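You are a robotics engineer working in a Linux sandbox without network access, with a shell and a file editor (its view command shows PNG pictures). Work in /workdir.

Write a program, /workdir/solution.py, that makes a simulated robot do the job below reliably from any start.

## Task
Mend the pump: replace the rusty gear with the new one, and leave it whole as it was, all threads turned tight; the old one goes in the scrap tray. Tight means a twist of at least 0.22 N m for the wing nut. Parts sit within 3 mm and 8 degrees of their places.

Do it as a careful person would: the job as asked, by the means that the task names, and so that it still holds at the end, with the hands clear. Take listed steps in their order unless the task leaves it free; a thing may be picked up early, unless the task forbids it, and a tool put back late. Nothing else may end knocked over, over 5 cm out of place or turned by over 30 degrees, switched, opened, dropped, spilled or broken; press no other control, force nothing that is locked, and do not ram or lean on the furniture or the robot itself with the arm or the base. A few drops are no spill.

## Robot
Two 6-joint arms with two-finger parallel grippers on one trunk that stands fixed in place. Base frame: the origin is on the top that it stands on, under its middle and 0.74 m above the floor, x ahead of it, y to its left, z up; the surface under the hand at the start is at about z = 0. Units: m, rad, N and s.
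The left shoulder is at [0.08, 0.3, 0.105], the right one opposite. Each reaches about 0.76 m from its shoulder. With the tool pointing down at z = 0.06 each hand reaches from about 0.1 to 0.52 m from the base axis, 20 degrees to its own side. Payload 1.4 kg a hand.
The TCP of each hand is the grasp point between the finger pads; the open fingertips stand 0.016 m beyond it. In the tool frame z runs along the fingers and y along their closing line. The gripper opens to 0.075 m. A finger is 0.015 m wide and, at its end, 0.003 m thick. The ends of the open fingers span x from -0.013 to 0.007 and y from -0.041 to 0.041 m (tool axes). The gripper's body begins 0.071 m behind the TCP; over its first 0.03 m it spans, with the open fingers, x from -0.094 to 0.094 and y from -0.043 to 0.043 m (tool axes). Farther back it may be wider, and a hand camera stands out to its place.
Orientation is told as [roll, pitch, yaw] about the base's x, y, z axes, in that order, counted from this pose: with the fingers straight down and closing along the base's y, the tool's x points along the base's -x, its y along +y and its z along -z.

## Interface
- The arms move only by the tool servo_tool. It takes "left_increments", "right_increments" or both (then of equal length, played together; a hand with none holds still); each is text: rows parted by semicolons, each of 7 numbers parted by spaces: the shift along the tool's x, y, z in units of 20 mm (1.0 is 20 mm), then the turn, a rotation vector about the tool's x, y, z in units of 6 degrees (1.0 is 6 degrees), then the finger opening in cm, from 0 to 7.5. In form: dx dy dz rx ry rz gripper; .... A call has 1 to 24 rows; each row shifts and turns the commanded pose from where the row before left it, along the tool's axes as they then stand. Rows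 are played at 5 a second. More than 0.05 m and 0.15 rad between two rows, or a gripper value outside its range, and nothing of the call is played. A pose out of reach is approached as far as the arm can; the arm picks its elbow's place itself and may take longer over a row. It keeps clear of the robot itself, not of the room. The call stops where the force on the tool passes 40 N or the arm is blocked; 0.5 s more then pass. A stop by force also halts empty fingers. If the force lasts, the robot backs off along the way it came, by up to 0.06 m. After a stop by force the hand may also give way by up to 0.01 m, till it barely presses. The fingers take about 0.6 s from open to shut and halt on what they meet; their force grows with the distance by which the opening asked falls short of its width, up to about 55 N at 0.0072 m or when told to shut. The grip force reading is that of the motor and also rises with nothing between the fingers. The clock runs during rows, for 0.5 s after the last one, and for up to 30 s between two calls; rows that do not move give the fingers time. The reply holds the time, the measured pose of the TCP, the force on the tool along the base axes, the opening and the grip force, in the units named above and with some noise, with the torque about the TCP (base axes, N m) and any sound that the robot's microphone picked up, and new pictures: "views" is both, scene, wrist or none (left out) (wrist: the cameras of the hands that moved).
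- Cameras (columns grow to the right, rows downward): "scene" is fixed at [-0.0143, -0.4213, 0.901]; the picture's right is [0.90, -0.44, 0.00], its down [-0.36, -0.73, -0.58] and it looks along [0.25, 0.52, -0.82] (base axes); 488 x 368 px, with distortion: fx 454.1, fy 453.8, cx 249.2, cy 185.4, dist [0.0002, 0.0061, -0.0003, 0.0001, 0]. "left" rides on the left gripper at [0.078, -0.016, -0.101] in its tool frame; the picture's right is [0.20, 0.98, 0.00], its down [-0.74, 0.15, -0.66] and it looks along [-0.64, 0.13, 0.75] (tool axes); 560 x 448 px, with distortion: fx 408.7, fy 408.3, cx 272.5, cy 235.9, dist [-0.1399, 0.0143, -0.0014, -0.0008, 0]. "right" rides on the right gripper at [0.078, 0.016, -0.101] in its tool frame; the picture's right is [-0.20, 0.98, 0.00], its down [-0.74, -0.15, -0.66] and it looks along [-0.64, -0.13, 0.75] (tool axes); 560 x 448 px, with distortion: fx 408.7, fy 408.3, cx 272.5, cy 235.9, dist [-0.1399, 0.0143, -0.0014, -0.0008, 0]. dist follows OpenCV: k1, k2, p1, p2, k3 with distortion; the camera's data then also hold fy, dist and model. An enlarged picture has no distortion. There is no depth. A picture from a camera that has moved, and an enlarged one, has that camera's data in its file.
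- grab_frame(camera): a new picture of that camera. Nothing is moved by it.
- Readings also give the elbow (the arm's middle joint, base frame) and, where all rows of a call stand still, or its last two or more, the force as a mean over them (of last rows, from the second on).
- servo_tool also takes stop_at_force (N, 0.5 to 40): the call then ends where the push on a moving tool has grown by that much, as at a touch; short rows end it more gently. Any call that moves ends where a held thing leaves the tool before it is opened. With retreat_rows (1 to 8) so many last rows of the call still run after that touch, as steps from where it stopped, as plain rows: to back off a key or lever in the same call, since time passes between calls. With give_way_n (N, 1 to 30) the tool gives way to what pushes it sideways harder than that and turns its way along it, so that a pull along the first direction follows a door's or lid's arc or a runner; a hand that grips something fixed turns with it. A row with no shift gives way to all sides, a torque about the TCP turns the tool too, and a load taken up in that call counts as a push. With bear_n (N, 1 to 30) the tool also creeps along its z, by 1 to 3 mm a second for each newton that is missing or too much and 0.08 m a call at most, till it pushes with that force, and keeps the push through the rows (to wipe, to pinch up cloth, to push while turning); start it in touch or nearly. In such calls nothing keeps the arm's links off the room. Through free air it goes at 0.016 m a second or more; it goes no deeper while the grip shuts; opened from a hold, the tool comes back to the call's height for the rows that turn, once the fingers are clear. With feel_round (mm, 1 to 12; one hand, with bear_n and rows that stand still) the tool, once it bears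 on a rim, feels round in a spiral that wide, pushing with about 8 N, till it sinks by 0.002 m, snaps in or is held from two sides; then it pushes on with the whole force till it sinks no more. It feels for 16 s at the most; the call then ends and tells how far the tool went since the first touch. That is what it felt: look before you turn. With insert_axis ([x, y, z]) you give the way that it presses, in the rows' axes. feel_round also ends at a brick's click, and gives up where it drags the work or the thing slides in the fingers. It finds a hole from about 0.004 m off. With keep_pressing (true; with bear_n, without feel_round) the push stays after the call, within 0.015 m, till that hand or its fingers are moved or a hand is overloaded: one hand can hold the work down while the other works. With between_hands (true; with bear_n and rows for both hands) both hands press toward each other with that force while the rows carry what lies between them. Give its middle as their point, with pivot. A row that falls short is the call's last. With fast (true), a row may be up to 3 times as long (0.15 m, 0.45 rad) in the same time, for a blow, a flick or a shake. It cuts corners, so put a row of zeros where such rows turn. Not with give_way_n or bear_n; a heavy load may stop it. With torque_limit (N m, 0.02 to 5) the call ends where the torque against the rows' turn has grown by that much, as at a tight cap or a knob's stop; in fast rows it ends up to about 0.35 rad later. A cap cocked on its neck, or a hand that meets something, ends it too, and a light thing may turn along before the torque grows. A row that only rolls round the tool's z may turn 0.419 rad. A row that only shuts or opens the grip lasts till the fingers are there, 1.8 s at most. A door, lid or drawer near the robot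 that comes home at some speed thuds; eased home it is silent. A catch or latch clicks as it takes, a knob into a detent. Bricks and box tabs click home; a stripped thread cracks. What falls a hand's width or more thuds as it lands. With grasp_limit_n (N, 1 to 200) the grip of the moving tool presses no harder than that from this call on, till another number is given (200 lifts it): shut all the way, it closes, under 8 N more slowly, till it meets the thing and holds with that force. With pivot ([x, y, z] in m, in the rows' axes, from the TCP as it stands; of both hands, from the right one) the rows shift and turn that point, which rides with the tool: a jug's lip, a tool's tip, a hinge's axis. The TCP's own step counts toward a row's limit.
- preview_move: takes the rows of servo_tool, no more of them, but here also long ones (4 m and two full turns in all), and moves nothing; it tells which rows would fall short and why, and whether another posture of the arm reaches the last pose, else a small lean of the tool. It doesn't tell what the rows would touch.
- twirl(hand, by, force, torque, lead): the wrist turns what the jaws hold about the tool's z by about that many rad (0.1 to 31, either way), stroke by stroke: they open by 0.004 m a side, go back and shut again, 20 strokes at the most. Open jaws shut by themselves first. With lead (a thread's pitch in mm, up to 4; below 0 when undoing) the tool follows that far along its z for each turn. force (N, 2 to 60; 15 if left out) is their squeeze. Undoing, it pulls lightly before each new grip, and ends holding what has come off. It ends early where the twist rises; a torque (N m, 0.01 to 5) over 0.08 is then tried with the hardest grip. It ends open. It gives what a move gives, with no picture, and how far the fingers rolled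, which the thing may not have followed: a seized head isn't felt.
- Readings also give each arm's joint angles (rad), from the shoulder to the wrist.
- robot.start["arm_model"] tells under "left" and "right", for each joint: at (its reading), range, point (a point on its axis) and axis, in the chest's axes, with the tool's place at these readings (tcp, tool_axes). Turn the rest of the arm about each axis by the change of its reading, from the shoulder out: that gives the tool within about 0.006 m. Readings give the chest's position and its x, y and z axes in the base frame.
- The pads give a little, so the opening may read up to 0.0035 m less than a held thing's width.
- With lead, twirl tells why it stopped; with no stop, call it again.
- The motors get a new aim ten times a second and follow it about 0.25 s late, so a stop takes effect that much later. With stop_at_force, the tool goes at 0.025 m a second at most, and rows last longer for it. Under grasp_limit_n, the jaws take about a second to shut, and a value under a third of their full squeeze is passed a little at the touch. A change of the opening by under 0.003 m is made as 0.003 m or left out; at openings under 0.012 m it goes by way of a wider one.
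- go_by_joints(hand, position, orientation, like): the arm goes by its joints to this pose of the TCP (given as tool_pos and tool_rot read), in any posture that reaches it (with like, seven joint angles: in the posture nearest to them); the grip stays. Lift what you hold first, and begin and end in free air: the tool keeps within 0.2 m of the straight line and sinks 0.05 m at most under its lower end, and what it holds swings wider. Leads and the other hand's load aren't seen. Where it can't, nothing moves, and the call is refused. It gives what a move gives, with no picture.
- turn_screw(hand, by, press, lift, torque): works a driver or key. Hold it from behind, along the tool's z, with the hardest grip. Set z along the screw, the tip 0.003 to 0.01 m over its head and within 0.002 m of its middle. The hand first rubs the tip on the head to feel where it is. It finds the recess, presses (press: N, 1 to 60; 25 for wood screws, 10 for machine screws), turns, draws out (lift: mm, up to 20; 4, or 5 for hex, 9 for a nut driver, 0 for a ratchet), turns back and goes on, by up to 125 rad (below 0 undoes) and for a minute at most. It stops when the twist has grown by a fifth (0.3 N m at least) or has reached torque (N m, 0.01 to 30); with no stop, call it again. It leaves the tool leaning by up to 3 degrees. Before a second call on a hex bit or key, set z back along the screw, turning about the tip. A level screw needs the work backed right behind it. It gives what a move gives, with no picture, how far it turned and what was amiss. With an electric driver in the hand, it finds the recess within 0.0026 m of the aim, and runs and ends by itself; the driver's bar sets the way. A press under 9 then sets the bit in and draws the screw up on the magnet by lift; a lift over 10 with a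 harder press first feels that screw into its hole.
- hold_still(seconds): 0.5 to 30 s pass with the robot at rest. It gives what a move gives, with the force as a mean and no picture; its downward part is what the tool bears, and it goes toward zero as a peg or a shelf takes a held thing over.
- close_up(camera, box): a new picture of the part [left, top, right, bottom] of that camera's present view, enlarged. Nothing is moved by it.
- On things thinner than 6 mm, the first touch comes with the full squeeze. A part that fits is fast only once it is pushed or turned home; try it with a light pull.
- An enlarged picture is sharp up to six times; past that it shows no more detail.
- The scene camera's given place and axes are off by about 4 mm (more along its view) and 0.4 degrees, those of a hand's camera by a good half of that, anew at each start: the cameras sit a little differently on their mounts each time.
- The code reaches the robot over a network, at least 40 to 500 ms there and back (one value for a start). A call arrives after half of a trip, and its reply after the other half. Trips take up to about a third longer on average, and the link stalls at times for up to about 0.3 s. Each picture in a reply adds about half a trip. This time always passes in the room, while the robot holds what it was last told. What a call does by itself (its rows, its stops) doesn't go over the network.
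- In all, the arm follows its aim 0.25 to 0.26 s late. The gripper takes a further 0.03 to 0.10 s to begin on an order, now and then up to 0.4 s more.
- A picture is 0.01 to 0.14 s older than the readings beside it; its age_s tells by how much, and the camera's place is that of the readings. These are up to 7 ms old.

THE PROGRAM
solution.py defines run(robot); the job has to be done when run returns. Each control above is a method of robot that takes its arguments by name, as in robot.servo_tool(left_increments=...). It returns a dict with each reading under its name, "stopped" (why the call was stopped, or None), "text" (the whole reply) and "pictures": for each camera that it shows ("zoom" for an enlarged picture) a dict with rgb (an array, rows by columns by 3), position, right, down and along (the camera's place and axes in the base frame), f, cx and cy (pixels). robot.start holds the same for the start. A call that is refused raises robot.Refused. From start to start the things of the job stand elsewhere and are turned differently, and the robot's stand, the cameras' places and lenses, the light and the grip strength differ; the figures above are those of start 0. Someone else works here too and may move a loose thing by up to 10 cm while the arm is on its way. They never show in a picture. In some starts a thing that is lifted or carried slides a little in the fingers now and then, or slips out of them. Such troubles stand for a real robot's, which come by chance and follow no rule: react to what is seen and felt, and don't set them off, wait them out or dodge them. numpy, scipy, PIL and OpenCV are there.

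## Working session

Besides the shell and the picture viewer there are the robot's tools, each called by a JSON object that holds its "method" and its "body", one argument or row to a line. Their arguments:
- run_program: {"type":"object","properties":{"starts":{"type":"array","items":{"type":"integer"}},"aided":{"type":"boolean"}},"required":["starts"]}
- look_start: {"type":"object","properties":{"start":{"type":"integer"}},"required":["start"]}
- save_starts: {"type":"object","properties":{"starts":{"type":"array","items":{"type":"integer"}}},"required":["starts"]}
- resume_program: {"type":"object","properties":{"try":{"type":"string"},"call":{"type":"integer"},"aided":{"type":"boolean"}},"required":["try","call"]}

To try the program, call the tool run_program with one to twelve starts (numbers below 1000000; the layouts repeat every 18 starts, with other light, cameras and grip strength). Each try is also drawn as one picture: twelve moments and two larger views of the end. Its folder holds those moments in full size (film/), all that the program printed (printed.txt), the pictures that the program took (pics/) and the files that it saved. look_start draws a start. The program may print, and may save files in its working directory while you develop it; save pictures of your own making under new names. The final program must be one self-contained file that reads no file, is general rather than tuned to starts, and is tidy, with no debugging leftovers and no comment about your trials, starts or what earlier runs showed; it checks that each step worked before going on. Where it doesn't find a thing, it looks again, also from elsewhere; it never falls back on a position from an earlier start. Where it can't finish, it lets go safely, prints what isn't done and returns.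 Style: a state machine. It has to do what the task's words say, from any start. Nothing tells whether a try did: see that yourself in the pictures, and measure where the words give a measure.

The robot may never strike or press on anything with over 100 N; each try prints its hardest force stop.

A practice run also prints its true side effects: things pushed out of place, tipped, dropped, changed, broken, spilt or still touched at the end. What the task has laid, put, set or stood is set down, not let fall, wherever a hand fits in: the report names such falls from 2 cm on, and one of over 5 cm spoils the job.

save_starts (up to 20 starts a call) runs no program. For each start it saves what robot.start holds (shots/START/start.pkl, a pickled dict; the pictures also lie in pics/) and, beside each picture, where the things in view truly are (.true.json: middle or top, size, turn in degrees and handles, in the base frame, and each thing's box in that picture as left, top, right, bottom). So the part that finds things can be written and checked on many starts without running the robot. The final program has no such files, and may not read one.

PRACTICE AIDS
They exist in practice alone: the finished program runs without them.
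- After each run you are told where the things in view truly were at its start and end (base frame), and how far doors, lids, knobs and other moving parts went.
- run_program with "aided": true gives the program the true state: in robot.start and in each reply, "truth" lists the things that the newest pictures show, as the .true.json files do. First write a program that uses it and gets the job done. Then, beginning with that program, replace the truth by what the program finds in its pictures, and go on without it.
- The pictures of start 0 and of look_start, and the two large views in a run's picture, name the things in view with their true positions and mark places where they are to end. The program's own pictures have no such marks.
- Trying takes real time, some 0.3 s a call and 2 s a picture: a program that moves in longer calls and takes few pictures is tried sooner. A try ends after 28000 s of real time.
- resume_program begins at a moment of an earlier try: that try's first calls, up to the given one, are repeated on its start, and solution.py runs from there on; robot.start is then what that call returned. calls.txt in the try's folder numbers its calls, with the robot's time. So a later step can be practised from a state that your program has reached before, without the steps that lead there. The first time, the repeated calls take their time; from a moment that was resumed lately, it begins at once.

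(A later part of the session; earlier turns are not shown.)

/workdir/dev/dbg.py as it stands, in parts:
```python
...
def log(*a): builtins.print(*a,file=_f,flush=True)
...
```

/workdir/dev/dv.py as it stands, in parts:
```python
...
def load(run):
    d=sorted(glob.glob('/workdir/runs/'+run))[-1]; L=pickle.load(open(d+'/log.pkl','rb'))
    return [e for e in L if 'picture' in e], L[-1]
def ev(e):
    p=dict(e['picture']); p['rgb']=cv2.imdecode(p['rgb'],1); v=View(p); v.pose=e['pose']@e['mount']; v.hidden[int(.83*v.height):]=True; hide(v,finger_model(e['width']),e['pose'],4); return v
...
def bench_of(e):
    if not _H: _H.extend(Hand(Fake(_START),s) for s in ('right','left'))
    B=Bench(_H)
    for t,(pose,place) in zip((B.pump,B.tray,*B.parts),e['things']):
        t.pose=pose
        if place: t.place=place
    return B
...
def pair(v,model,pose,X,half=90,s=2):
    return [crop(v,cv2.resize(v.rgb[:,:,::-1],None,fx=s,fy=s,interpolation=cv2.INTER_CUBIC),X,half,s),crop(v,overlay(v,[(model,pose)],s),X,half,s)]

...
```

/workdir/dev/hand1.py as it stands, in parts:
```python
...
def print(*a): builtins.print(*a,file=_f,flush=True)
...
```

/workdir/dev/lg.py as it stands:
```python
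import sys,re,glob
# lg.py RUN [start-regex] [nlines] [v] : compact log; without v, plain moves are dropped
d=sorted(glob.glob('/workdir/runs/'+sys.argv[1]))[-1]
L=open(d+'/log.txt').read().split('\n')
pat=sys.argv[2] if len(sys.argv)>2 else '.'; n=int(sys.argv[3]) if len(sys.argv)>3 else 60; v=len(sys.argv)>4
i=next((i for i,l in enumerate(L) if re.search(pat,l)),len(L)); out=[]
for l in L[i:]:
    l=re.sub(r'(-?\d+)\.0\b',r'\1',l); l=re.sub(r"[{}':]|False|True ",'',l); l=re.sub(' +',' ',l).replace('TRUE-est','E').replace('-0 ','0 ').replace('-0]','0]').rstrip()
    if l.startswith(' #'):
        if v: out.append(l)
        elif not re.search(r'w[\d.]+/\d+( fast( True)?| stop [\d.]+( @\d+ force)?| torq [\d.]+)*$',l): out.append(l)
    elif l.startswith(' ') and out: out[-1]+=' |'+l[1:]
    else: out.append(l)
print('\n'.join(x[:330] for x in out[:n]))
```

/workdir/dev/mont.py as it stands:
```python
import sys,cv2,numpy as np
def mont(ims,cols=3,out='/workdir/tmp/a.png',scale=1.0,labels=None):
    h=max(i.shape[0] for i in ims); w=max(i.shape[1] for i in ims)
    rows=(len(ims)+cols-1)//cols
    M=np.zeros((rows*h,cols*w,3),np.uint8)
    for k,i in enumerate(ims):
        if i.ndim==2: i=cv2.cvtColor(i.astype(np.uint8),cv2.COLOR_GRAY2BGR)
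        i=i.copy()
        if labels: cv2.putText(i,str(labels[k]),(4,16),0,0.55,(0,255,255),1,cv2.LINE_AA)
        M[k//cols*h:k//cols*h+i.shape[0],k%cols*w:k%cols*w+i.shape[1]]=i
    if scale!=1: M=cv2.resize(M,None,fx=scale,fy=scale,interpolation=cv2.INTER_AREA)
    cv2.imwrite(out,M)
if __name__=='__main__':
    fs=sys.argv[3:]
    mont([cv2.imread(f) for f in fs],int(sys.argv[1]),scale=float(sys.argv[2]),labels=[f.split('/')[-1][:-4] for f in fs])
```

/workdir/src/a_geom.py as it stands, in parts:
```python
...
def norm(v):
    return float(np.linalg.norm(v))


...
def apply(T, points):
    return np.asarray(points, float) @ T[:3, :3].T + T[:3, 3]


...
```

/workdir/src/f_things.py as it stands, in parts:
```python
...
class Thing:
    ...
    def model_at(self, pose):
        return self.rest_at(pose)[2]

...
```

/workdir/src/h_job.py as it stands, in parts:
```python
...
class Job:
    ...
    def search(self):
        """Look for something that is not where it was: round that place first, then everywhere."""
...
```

View /workdir/tmp/a.png

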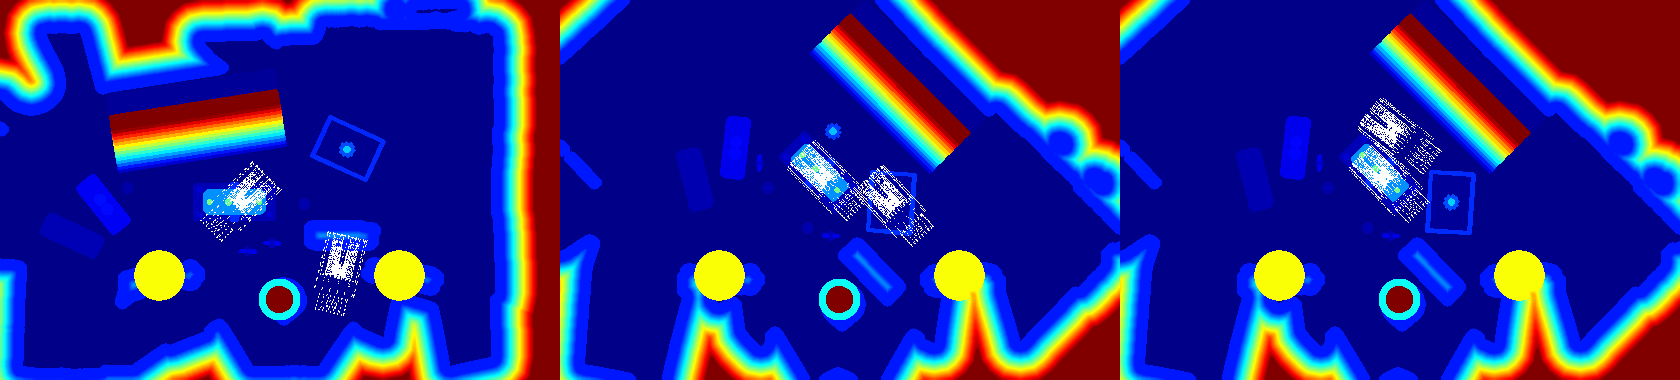

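```bash
cd /workdir; for s in 58 66; do grep -n "WEIGH" runs/015_start$s/log.txt | cut -c1-100; done; python3 dev/lg.py 015_start58 'LIFT washer pump' 40 v | grep -v "^ #.*stop [0-9]*$" | cut -c1-300
```

```text
518:WEIGH washer pump TRUE-est[-3.1 -0.7 3.5] dy-0 tilt7/4 it does not go down to its seat
433:WEIGH washer pump TRUE-est[13.7 -47.0 -0.6] dy-0 tilt0/0 the washer is not where it was
555:WEIGH wing nut pump TRUE-est[2.0 -1.0 14.0] dy-1 tilt4/0 the thread did not take
LIFT washer pump E[0.3 -1.5 0.3] dy0 tilt0/0
 #288 l t615 n7 [282.2 320.7 41.8] y18.9 t0.3 lag[1.7 -0.2 -1.1] F[1.2 0.4 -0.8] Tz0.01 w20.7/15 head pan, tilt [0.12, 1.03] |inhand 0.48/78 0.53/77 [0.5 0 0.3 0 -0.2 0] E[1.1 -2.1 0.7] dy0 tilt0/0
CARRY washer pump E[1.1 -2.1 0.7] dy0 tilt0/0
 #289 l t618 n13 [338.6 229.5 131.4] y-14 t0.5 lag[-0.8 0.1 0.9] F[2.9 -0.8 0.7] Tz0.01 w20.7/15 head pan, tilt [0.12, 1.03]
INSERT washer pump E[0.8 -1 0.1] dy0 tilt0/0 |sight 0.58/534 [0.8 -0.7 0.8 -0.3 0.4 -0.2] |inhand 0.45/79 0.48/79 [0 0 0.1 0 -0.1 0] E[0.2 -0.3 -0.5] dy0 tilt0/1
 #290 l t619 n1 [340.1 229.8 127.5] y-14.4 t0.1 lag[0.7 0.3 0] F[3 -0.6 0.7] Tz-0.04 w20.7/15 head pan, tilt [0.12, 1.03]
 #291 l t620 n1 [338.1 229.7 127.5] y-14.1 t0.4 lag[-1.3 0.2 -0.1] F[2.7 -0.8 1] Tz-0.02 w20.7/15 head pan, tilt [0.12, 1.03]
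 #292 l t621 n1 [341.1 229.2 128.5] y-14.2 t0.4 lag[1.6 -0.2 0.9] F[-0.7 0.9 -0.2] Tz0.00 w20.7/15 head pan, tilt [0.12, 1.03]
 #293 l t622 n1 [339.7 229.2 127.3] y-14.1 t0.3 lag[0.3 -0.2 -0.3] F[3 -0.1 0.2] Tz0.00 w20.7/15 head pan, tilt [0.12, 1.03] |sight 0.58/535 [0.5 0.3 0.4 -0.2 0.2 0] |inhand 0.41/78 0.47/79 [0 0 0.1 0 0 0] E[0.2 -0.1 0.1] dy0 tilt1/0
 #295 l t623 n1 [339.4 229.7 126.7] y-14.1 t0.1 lag[0 0.3 -1] F[3 -0.2 0.9] Tz0.00 w20.7/15 head pan, tilt [0.12, 1.03]
 #296 l t624 n1 [338.7 228.8 127.1] y-14.2 t0 lag[-0.7 -0.6 -0.5] F[-0.4 0 -1.5] Tz0.02 w20.7/15 head pan, tilt [0.12, 1.03]
 #297 l t625 n1 [339.1 229.6 128.2] y-13.9 t0.3 lag[-0.3 0.2 0.6] F[-0.6 0.3 -1.9] Tz-0.01 w20.7/15 head pan, tilt [0.12, 1.03]
 #298 l t626 n1 [340.4 228.8 129] y-13.9 t0.4 lag[0.9 -0.6 1.4] F[-2.3 0.8 -1.2] Tz0.01 w20.7/15 head pan, tilt [0.12, 1.03]
 #299 l t628 n12 [339.8 229.8 103.7] y-13.9 t0.4 lag[0.4 0.4 1] F[-1.7 -0.7 0.6] Tz0.03 w20.7/15 stop 6 @12 force head pan, tilt [0.12, 1.03]
 #300 l t630 n3 [339.4 229.8 103.7] y-13.9 t0.3 lag[0.1 0.4 0.9] F[-3.5 -0.1 -1] Tz0.01 w20.7/15 stop 10 @3 force head pan, tilt [0.12, 1.03]
RELEASE washer pump E[0.1 -0.5 1] dy0 tilt1/0
 #301 l t631 n1 [339.6 229.3 103.8] y-14 t0.4 lag[0.3 -0.1 0.2] F[-3 0.8 -1] Tz0.00 w20.7/15 head pan, tilt [0.12, 1.03]
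 #302 l t632 n2 [340 228.9 103.9] y-14 t0.4 lag[0.7 -0.5 0.3] F[-2.1 1.1 -1] Tz0.01 w39.8/40 head pan, tilt [0.12, 1.03]
 #303 l t633 n4 [340.3 229.6 127.6] y-13.8 t0.4 lag[1.1 0.2 -1] F[-0.2 0.4 -1.8] Tz0.01 w39.8/40 head pan, tilt [0.12, 1.03] |sight 0.54/595 [0.5 -0.9 0.4 -0.2 0.2 -0.2] |spot washer 0.57/122 [0.7 -0.4 -0.3 0 0 1.3]
CHOOSE washer pump E[0 -1 0] dy0 tilt0/0
APPROACH washer pump E[118.2 129.7 85.8] dy0 tilt0/0
 #304 l t638 n15 [220.6 101.5 100.2] y-69.7 t0.5 lag[0.8 1.8 -1.3] F[2 -1.7 1.1] Tz0.02 w39.8/40 head pan, tilt [0.12, 1.03] |spot washer 0.60/120 [1.4 0.9 -0.1 0 0 0.8]
 #305 l t639 n3 [222.5 100.2 48.6] y-69.9 t0.3 lag[0.9 0.3 1] F[-0.2 -0.8 0.9] Tz0.07 w39.8/40 head pan, tilt [0.12, 1.03] |spot washer 0.61/124 [-0.1 -0.5 -1 0.1 0 0.3]
TAKE washer pump E[-0.3 3.3 1] dy0 tilt0/0
 #306 l t640 n1 [221.9 99.7 47.1] y-70.2 t0.1 lag[0.3 0.3 0.2] F[-0.2 1.1 0.3] Tz0.04 w39.8/40 head pan, tilt [0.12, 1.03]
 #307 l t643 n12 [221.9 98.1 17.3] y-70.4 t0.1 lag[0.4 -1.4 0.5] F[-0.1 0.8 0.3] Tz0.02 w39.8/40 stop 8 head pan, tilt [0.12, 1.03] |spot washer 0.34/125 [-0.9 -0.6 0.1 0 0 0.1]
 #309 l t644 n1 [221.1 98.4 17.3] y-70.4 t0.1 lag[0.5 -0.4 -0.5] F[1.4 -2.1 1.3] Tz0.03 w39.8/40 head pan, tilt [0.12, 1.03]
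 #310 l t644 n1 [221.8 99.2 17.2] y-70.3 t0 lag[1.2 0.4 -0.7] F[0.8 -1.1 1.2] Tz0.04 w39.8/40 head pan, tilt [0.12, 1.03]
 #311 l t645 n1 [221.1 98.6 16.9] y-70.4 t0.2 lag[0.5 -0.2 -1] F[1.2 -0.6 0.6] Tz0.01 w39.8/40 head pan, tilt [0.12, 1.03]
 #312 l t646 n2 [219.2 98.7 16.8] y-70.3 t0.6 lag[-1.5 -0.1 -1.1] F[-1.6 2.3 0.2] Tz0.00 w20.7/15 head pan, tilt [0.12, 1.03]
LIFT washer pump E[-1.4 4 -0.1] dy0 tilt0/0
 #313 l t648 n6 [218.5 98.3 41.5] y-70.6 t0.4 lag[-2 -0.9 -0.3] F[0.5 0.1 -1.2] Tz0.01 w20.7/15 head pan, tilt [0.12, 1.03] |inhand 0.46/75 0.52/76 [0.4 0.2 0.3 0 0.1 0] E[0.7 3.4 -0.5] dy0 tilt0/1
CARRY washer pump E[0.7 3.4 -0.5] dy0 tilt0/1
 #314 l t652 n14 [335.3 106.9 129.8] y-35.4 t0.1 lag[-1.9 1.4 0.9] F[0.3 -0.5 1.3] Tz-0.03 w20.7/15 head pan, tilt [0.12, 1.03]
INSERT washer pump E[-2 0.7 1.1] dy0 tilt0/0 |sight 0.59/428 [-0.3 -0.1 -0.1 0.3 0 -0.1] |inhand 0.42/74 0.51/76 [-0.7 0.2 2 0 4.2 0] E[-2.7 1.1 3.2] dy0 tilt0/5
 #315 l t653 n1 [335.4 106.9 127.8] y-35.3 t4 lag[0 0.3 0] F[3.3 -1.9 0.8] Tz-0.03 w20.7/15 head pan, tilt [0.12, 1.03]
 #316 l t654 n1 [334.4 107.2 127.8] y-35.1 t4.2 lag[-0.9 0.6 0] F[2.7 -1.7 0] Tz-0.03 w20.7/15 head pan, tilt [0.12, 1.03]
 #317 l t655 n1 [335 106.6 127.9] y-34.8 t4.7 lag[-0.3 0 0.1] F[1 -1.1 0] Tz-0.01 w20.7/15 head pan, tilt [0.12, 1.03] |sight 0.58/400 [-0.5 -0.1 -0.3 0.1 0.1 -0.1] |inhand 0.51/77 0.51/76 [-0.1 0.1 0.2 0 0.1 0] E[-2.5 1.1 3.3] dy0 tilt5/0
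 #319 l t656 n1 [335.5 106 128.8] y-34.9 t4.9 lag[0.3 -0.6 0.8] F[-2 1.1 -1.8] Tz-0.03 w20.7/15 head pan, tilt [0.12, 1.03]
 #320 l t657 n1 [336 105.9 127.9] y-34.8 t4.7 lag[0.8 -0.7 0] F[-2.6 0.7 -1.4] Tz0.00 w20.7/15 head pan, tilt [0.12, 1.03]
```

```bash
cd /workdir; python3 dev/lg.py 015_start66 'CHOOSE cover pump' 42 | cut -c1-300
```

```text
CHOOSE cover pump E[0 0 0.5] dy0 tilt0/0
APPROACH washer pump E[1.9 2.7 -0.8] dy0 tilt0/0 |spot washer 0.57/120 [2 1.6 0.6 0.1 0 1.2] |spot washer 0.05/122 [7.1 5 0 0 0 0.1]
WEIGH washer pump E[13.7 -47 -0.6] dy0 tilt0/0 the washer is not where it was
RECOVER washer pump E[13.7 -47 -0.6] dy0 tilt0/0
CHOOSE washer pump E[13.7 -47 -0.6] dy0 tilt0/0
SEARCH washer pump E[13.7 -47 -0.6] dy0 tilt0/0 |sight 0.61/608 [-0.7 0 0.2 -0.2 0.1 -0.1] |seek washer [254.6 74.3 -0.3] y0.4 t0 0.2s
CHOOSE washer pump E[0.1 0.2 0.3] dy0 tilt0/0
APPROACH washer pump E[0.1 0.2 0.3] dy0 tilt0/0 |spot washer 0.60/126 [0.9 -1.9 -0.4 0.1 0.1 -0.4] |spot washer 0.59/127 [0.6 -0.2 -1.3 0 0.2 -0.2]
TAKE washer pump E[-1.4 2.3 1.3] dy0 tilt0/0 |spot washer 0.47/129 [-2.7 0.7 -1 -0.1 -0.1 0.2]
LIFT washer pump E[2.4 2.6 2] dy0 tilt1/0 |inhand 0.47/76 0.57/75 [-0.9 0 -0.3 0 3.3 0] E[0.1 3 -0.1] dy0 tilt4/6
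CARRY washer pump E[0.1 3 -0.1] dy0 tilt4/6
INSERT washer pump E[-0.8 0.7 1.5] dy0 tilt3/4 |sight 0.57/645 [-0.6 0.4 0.5 -0.1 0 -0.1] |inhand 0.60/75 0.60/75 [-0.1 0 0.1 0 0.3 0] E[-0.4 0.4 1.1] dy0 tilt3/4 |sight 0.57/617 [-0.5 0.2 0.2 0 0.2 -0.1] |inhand 0.57/76 0.57/76 [-0.1 0 0 0 0 0] E[-0.7 0.9 0.1] dy0 tilt4/0
RELEASE washer pump E[-0.3 -0.1 0.8] dy0 tilt5/1 |sight 0.56/642 [-0.9 -0.6 0.5 0 0.3 -0.1] |spot washer 0.63/122 [0 0 -0.5 0 -0.1 1.6]
CHOOSE washer pump E[0 0 0] dy0 tilt0/0
APPROACH washer pump E[1.1 -0.8 0] dy0 tilt0/0 |spot washer 0.64/123 [0.5 -1 -0.2 0.1 0 -1.2] |spot washer 0.64/124 [-0.6 0.1 -0.3 0.1 0 -0.1]
TAKE washer pump E[1.2 0.1 0.3] dy0 tilt0/0 |spot washer 0.52/126 [-0.8 1.3 -0.6 0 0 0.4]
LIFT washer pump E[2 -1.2 0.6] dy0 tilt0/0 |inhand 0.59/78 0.65/79 [-0.5 0 -0.2 0 -0.1 0] E[1.7 -1.6 0.1] dy0 tilt0/0
CARRY washer pump E[1.7 -1.6 0.1] dy0 tilt0/0
INSERT washer pump E[0.2 0.1 -0.3] dy0 tilt0/0 |sight 0.55/610 [0.1 0.3 0.3 0 0.2 0.3] |inhand 0.60/78 0.65/78 [-0.1 0 0.1 0 0 0] E[0.1 -0.2 -0.5] dy0 tilt0/0 |sight 0.54/613 [-0.2 0 -0.2 -0.1 0.1 0.1] |inhand 0.59/78 0.65/79 [-0.1 0 0.1 0 -0.1 0] E[0 0.4 -0.6] dy0 tilt0/0
RELEASE washer pump E[0.2 -0.3 0.5] dy0 tilt1/1 |sight 0.55/660 [0.5 -0.2 0.6 0.1 0.1 0.1] |spot washer 0.66/117 [0.5 -0.5 0.2 0 -0.1 0.2]
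CHOOSE washer pump E[0 -1 0] dy0 tilt0/0
APPROACH wing nut pump E[2.1 -0.6 0.4] dy0 tilt0/0 |spot wing nut 0.53/156 [1.1 1.9 0.1 0 -0.1 -1.3] |spot wing nut 0.51/172 [-0.8 -0.8 0.1 0.1 0 1.1]
TAKE wing nut pump E[1.8 -1.6 -0.2] dy0 tilt0/0 |spot wing nut 0.48/161 [-2.4 -1.6 0.5 0.1 0 -0.4]
LIFT wing nut pump E[4.2 -1 -0.6] dy0 tilt0/0 |inhand 0.15/119 0.58/117 [-0.6 -0.3 0.1 -0.1 0.1 -0.1] E[2.8 -0.4 -0.3] dy0 tilt0/0
CARRY wing nut pump E[2.8 -0.4 -0.3] dy0 tilt0/0
INSERT wing nut pump E[1.6 0.8 -0.8] dy1 tilt1/0 |sight 0.50/418 [0.4 -1.6 0.8 -0.3 0 0.3] |inhand 0.16/147 0.48/119 [-0.7 0 1.7 -0.8 5.2 -2.1] E[-0.2 0.7 -0.2] dy-2 tilt1/5 |sight 0.51/418 [-0.3 -0.9 0.1 -0.1 0.1 0.1] |inhand 0.12/102 0.47/134 [-0.1 0.1 0.1 -0.3 0 -0.8] E[0 -0.1 -0.5] dy-2 tilt5/0
START_THREAD wing nut pump E[-0.5 0.3 0.2] dy-3 tilt5/0
WEIGH wing nut pump E[2 -1 14] dy-1 tilt4/0 the thread did not take
RECOVER wing nut pump E[2 -1 14] dy-1 tilt4/0
CARRY wing nut pump E[1.8 -0.5 3.5] dy-1 tilt4/0
INSERT wing nut pump E[-0.9 -1.1 2.8] dy-1 tilt4/0 |sight 0.50/387 [-0.3 -1 0.8 -0.2 0 0.2] |inhand 0.19/107 0.44/153 [-1 0.1 -0.5 -1.1 -0.4 -2.3] E[-0.9 -0.7 1.1] dy-3 tilt4/0 |sight 0.53/427 [0 -0.3 0 0 0.1 0] |inhand 0.06/126 0.44/151 [-0.1 0.1 0 0.1 -0.1 0.1] E[-0.1 -0.7 -0.2] dy-2 tilt4/0
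START_THREAD wing nut pump E[-0.1 -0.7 -0.2] dy-2 tilt4/0
 #357 l t790 n2 [336.2 67 118.1] y48.6 t27.4 lag[-5.1 -3.3 1.9] F[3.2 -0.9 8.3] Tz-0.03 w14.7/9 bear 10, feel 5 the left tool went since the first touch [-0.0001, -0.0004, -0.0038]
RELEASE wing nut pump E[2.6 2 2.6] dy2 tilt0/1 |sight 0.57/374 [1.2 -0.4 0.6 -0.1 0 0.2] |spot wing nut 0.43/199 [0 0 -0.2 0.1 -0.1 1.4]
CHOOSE wing nut pump E[0 0 1] dy1 tilt0/0
APPROACH wing nut tight E[0 0 1] dy1 tilt0/0 |sight 0.59/492 [-1.1 0.2 -0.2 0 0.1 -0.1] |spot wing nut 0.65/156 [-0.1 0.1 0 0 0 0.5]
TAKE wing nut tight E[0 0 1] dy0 tilt0/0 |sight 0.58/495 [0.2 0.4 -0.5 0.1 0 0] |spot wing nut 0.54/170 [0 0.2 -0.3 -0.1 0.1 -0.4]
TIGHTEN wing nut tight E[0 0 1] dy1 tilt0/0 |sight 0.58/333 [-0.1 -1.1 0.9 -0.1 -0.5 0]
 #378 l t824 n11 [344.1 75.1 118.5] y-127.6 t0.5 lag[0.4 -0.6 1.8] F[1.9 -3.2 4.3] Tz0.11 w15/9 fast True, torq 0.25
 #380 l t831 n11 [343.8 74.8 116.8] y-127.6 t0.4 lag[0.1 -0.4 0.2] F[1.5 -3.6 3.7] Tz0.08 w14.7/9 fast True, torq 0.25
 #382 l t838 n11 [343.9 74.9 116] y-127.7 t0.3 lag[0.2 -0.3 0] F[-2.4 1.9 -0.4] Tz0.00 w14.7/9 fast True, torq 0.25
 #384 l t846 n11 [344.1 75.6 116] y-127.6 t0.4 lag[0.4 0.4 0.6] F[1.9 -2.3 3.4] Tz0.06 w14.7/9 fast True, torq 0.25
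```

```bash
cd /workdir; cat > tmp/e.py <<'E'
exec(open('/workdir/dev/dv.py').read())
ims=[]
for run,parts in (('015_start58',(5,)),('015_start71',(4,5)),('015_start66',(6,))):
  L,_=load(run)
  for p in parts:
    es=[e for e in L if e['part']==p and e['state'] in('lift','insert') and e['fits']]
    k=[i for i,e in enumerate(es) if e['state']=='insert'][0]
    for e in es[k-1:k+1]:
        B=bench_of(e); v=ev(e); P=e['fits'][-1][1]; part=B.parts[p]
        ims+=[(255*(i/255.)**.6).astype(np.uint8) for i in pair(v,part.model_at(P),P,apply(P,part.middle),60,3)]
mont(ims,4)
E
python3 tmp/e.py
```

```text
(no output)
```

View /workdir/tmp/a.png

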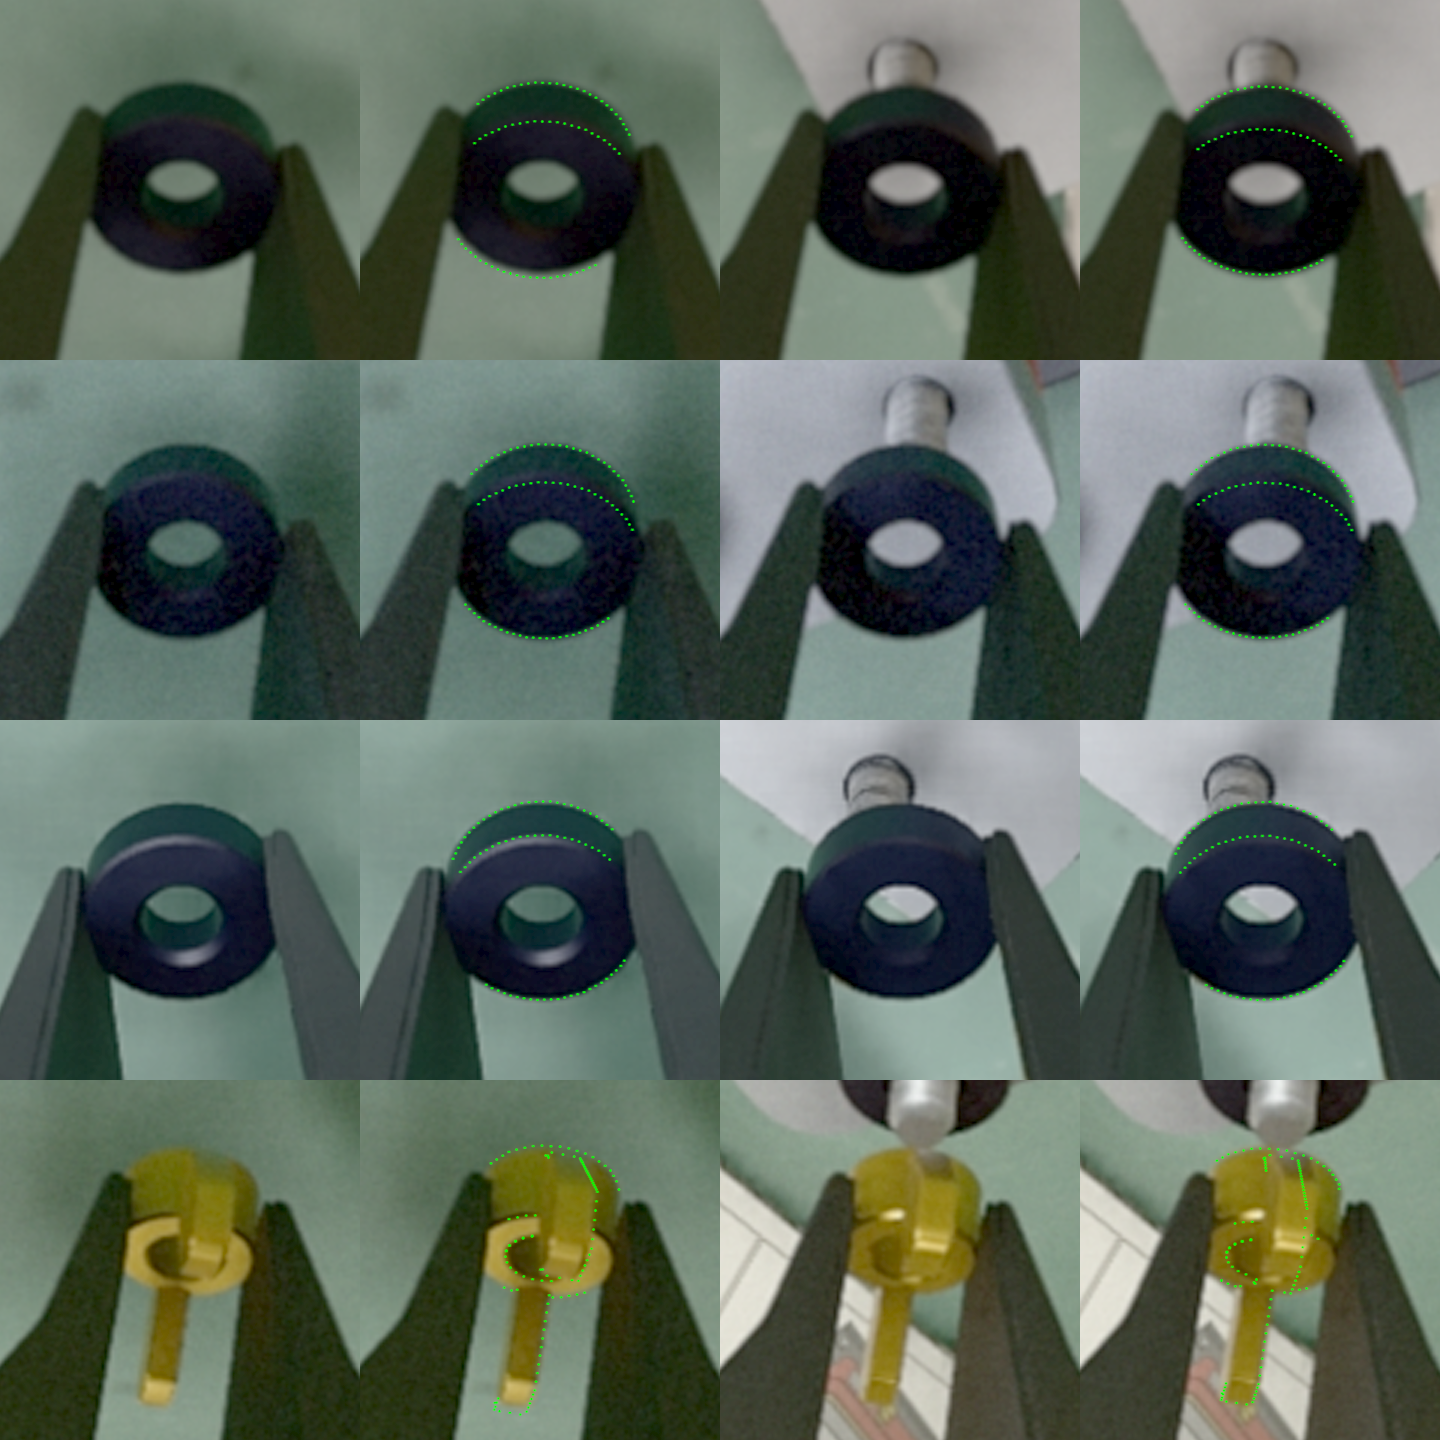

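```bash
cd /workdir; cat > tmp/e.py <<'E'
import re,glob,numpy as np
for d in sorted(glob.glob('/workdir/runs/01[45]_*')):
    st=''
    for l in open(d+'/log.txt'):
        if l[0].isupper(): st=' '.join(l.split('TRUE')[0].split())
        m=re.search(r'inhand (\S+) (\S+) \[(.*?)\] TRUE-est\[(.*?)\] dy(\S+) tilt(\S+)',l)
        if m:
            g=np.array(m[3].split(),float); tt=[float(x) for x in m[6].split('/')]
            if not st.startswith('LIFT') and (np.linalg.norm(g[:3])>1.3 or np.linalg.norm(g[3:5])>2) or (st.startswith('LIFT') and (np.linalg.norm(g[:3])>2.3 or np.linalg.norm(g[3:5])>2.5)): print(d[-11:],st,l.strip()[7:])
E
python3 tmp/e.py | cut -c1-190
```

```text
014_start13 SET_DOWN washer table 0.41/79 0.62/79 [-1.0 0.1 1.2 -0.0 -3.9 -0.0] TRUE-est[-1.1 1.4 4.4] dy-0 tilt2/4
015_start54 SET_DOWN washer table 0.54/76 0.64/77 [-1.1 -0.3 1.3 0.0 -2.9 0.0] TRUE-est[-1.1 -1.3 3.8] dy-0 tilt1/3
015_start54 SET_DOWN wear plate table 0.59/329 0.59/329 [-0.0 0.1 4.1 0.1 0.3 0.1] TRUE-est[0.3 -1.5 -0.8] dy-0 tilt1/1
015_start55 LIFT wing nut table 0.06/132 0.30/114 [-3.3 -0.0 -0.1 -0.2 -1.4 15.4] TRUE-est[-0.9 -1.9 1.4] dy-0 tilt1/1
015_start55 LIFT wing nut table 0.16/128 0.41/109 [0.1 -0.1 0.3 2.8 0.2 17.7] TRUE-est[-0.4 -0.2 -0.2] dy1 tilt2/1
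015_start58 SET_DOWN rusty gear tray 0.19/224 0.57/215 [-1.5 0.0 1.1 0.0 -1.3 0.2] TRUE-est[-2.1 0.6 -4.9] dy0 tilt2/0
015_start58 INSERT washer pump 0.42/74 0.51/76 [-0.7 0.2 2.0 -0.0 4.2 -0.0] TRUE-est[-2.7 1.1 3.2] dy-0 tilt0/5
015_start66 LIFT washer pump 0.47/76 0.57/75 [-0.9 0.0 -0.3 0.0 3.3 -0.0] TRUE-est[0.1 3.0 -0.1] dy-0 tilt4/6
015_start66 INSERT wing nut pump 0.16/147 0.48/119 [-0.7 -0.0 1.7 -0.8 5.2 -2.1] TRUE-est[-0.2 0.7 -0.2] dy-2 tilt1/5
015_start71 LIFT washer pump 0.38/77 0.48/81 [-2.1 0.1 2.2 0.0 5.9 0.0] TRUE-est[0.9 -1.3 3.3] dy-0 tilt1/6
015_start71 LIFT washer pump 0.49/76 0.66/77 [-0.6 -0.3 1.3 0.0 -3.2 -0.0] TRUE-est[1.5 -5.0 0.5] dy-0 tilt0/3
```

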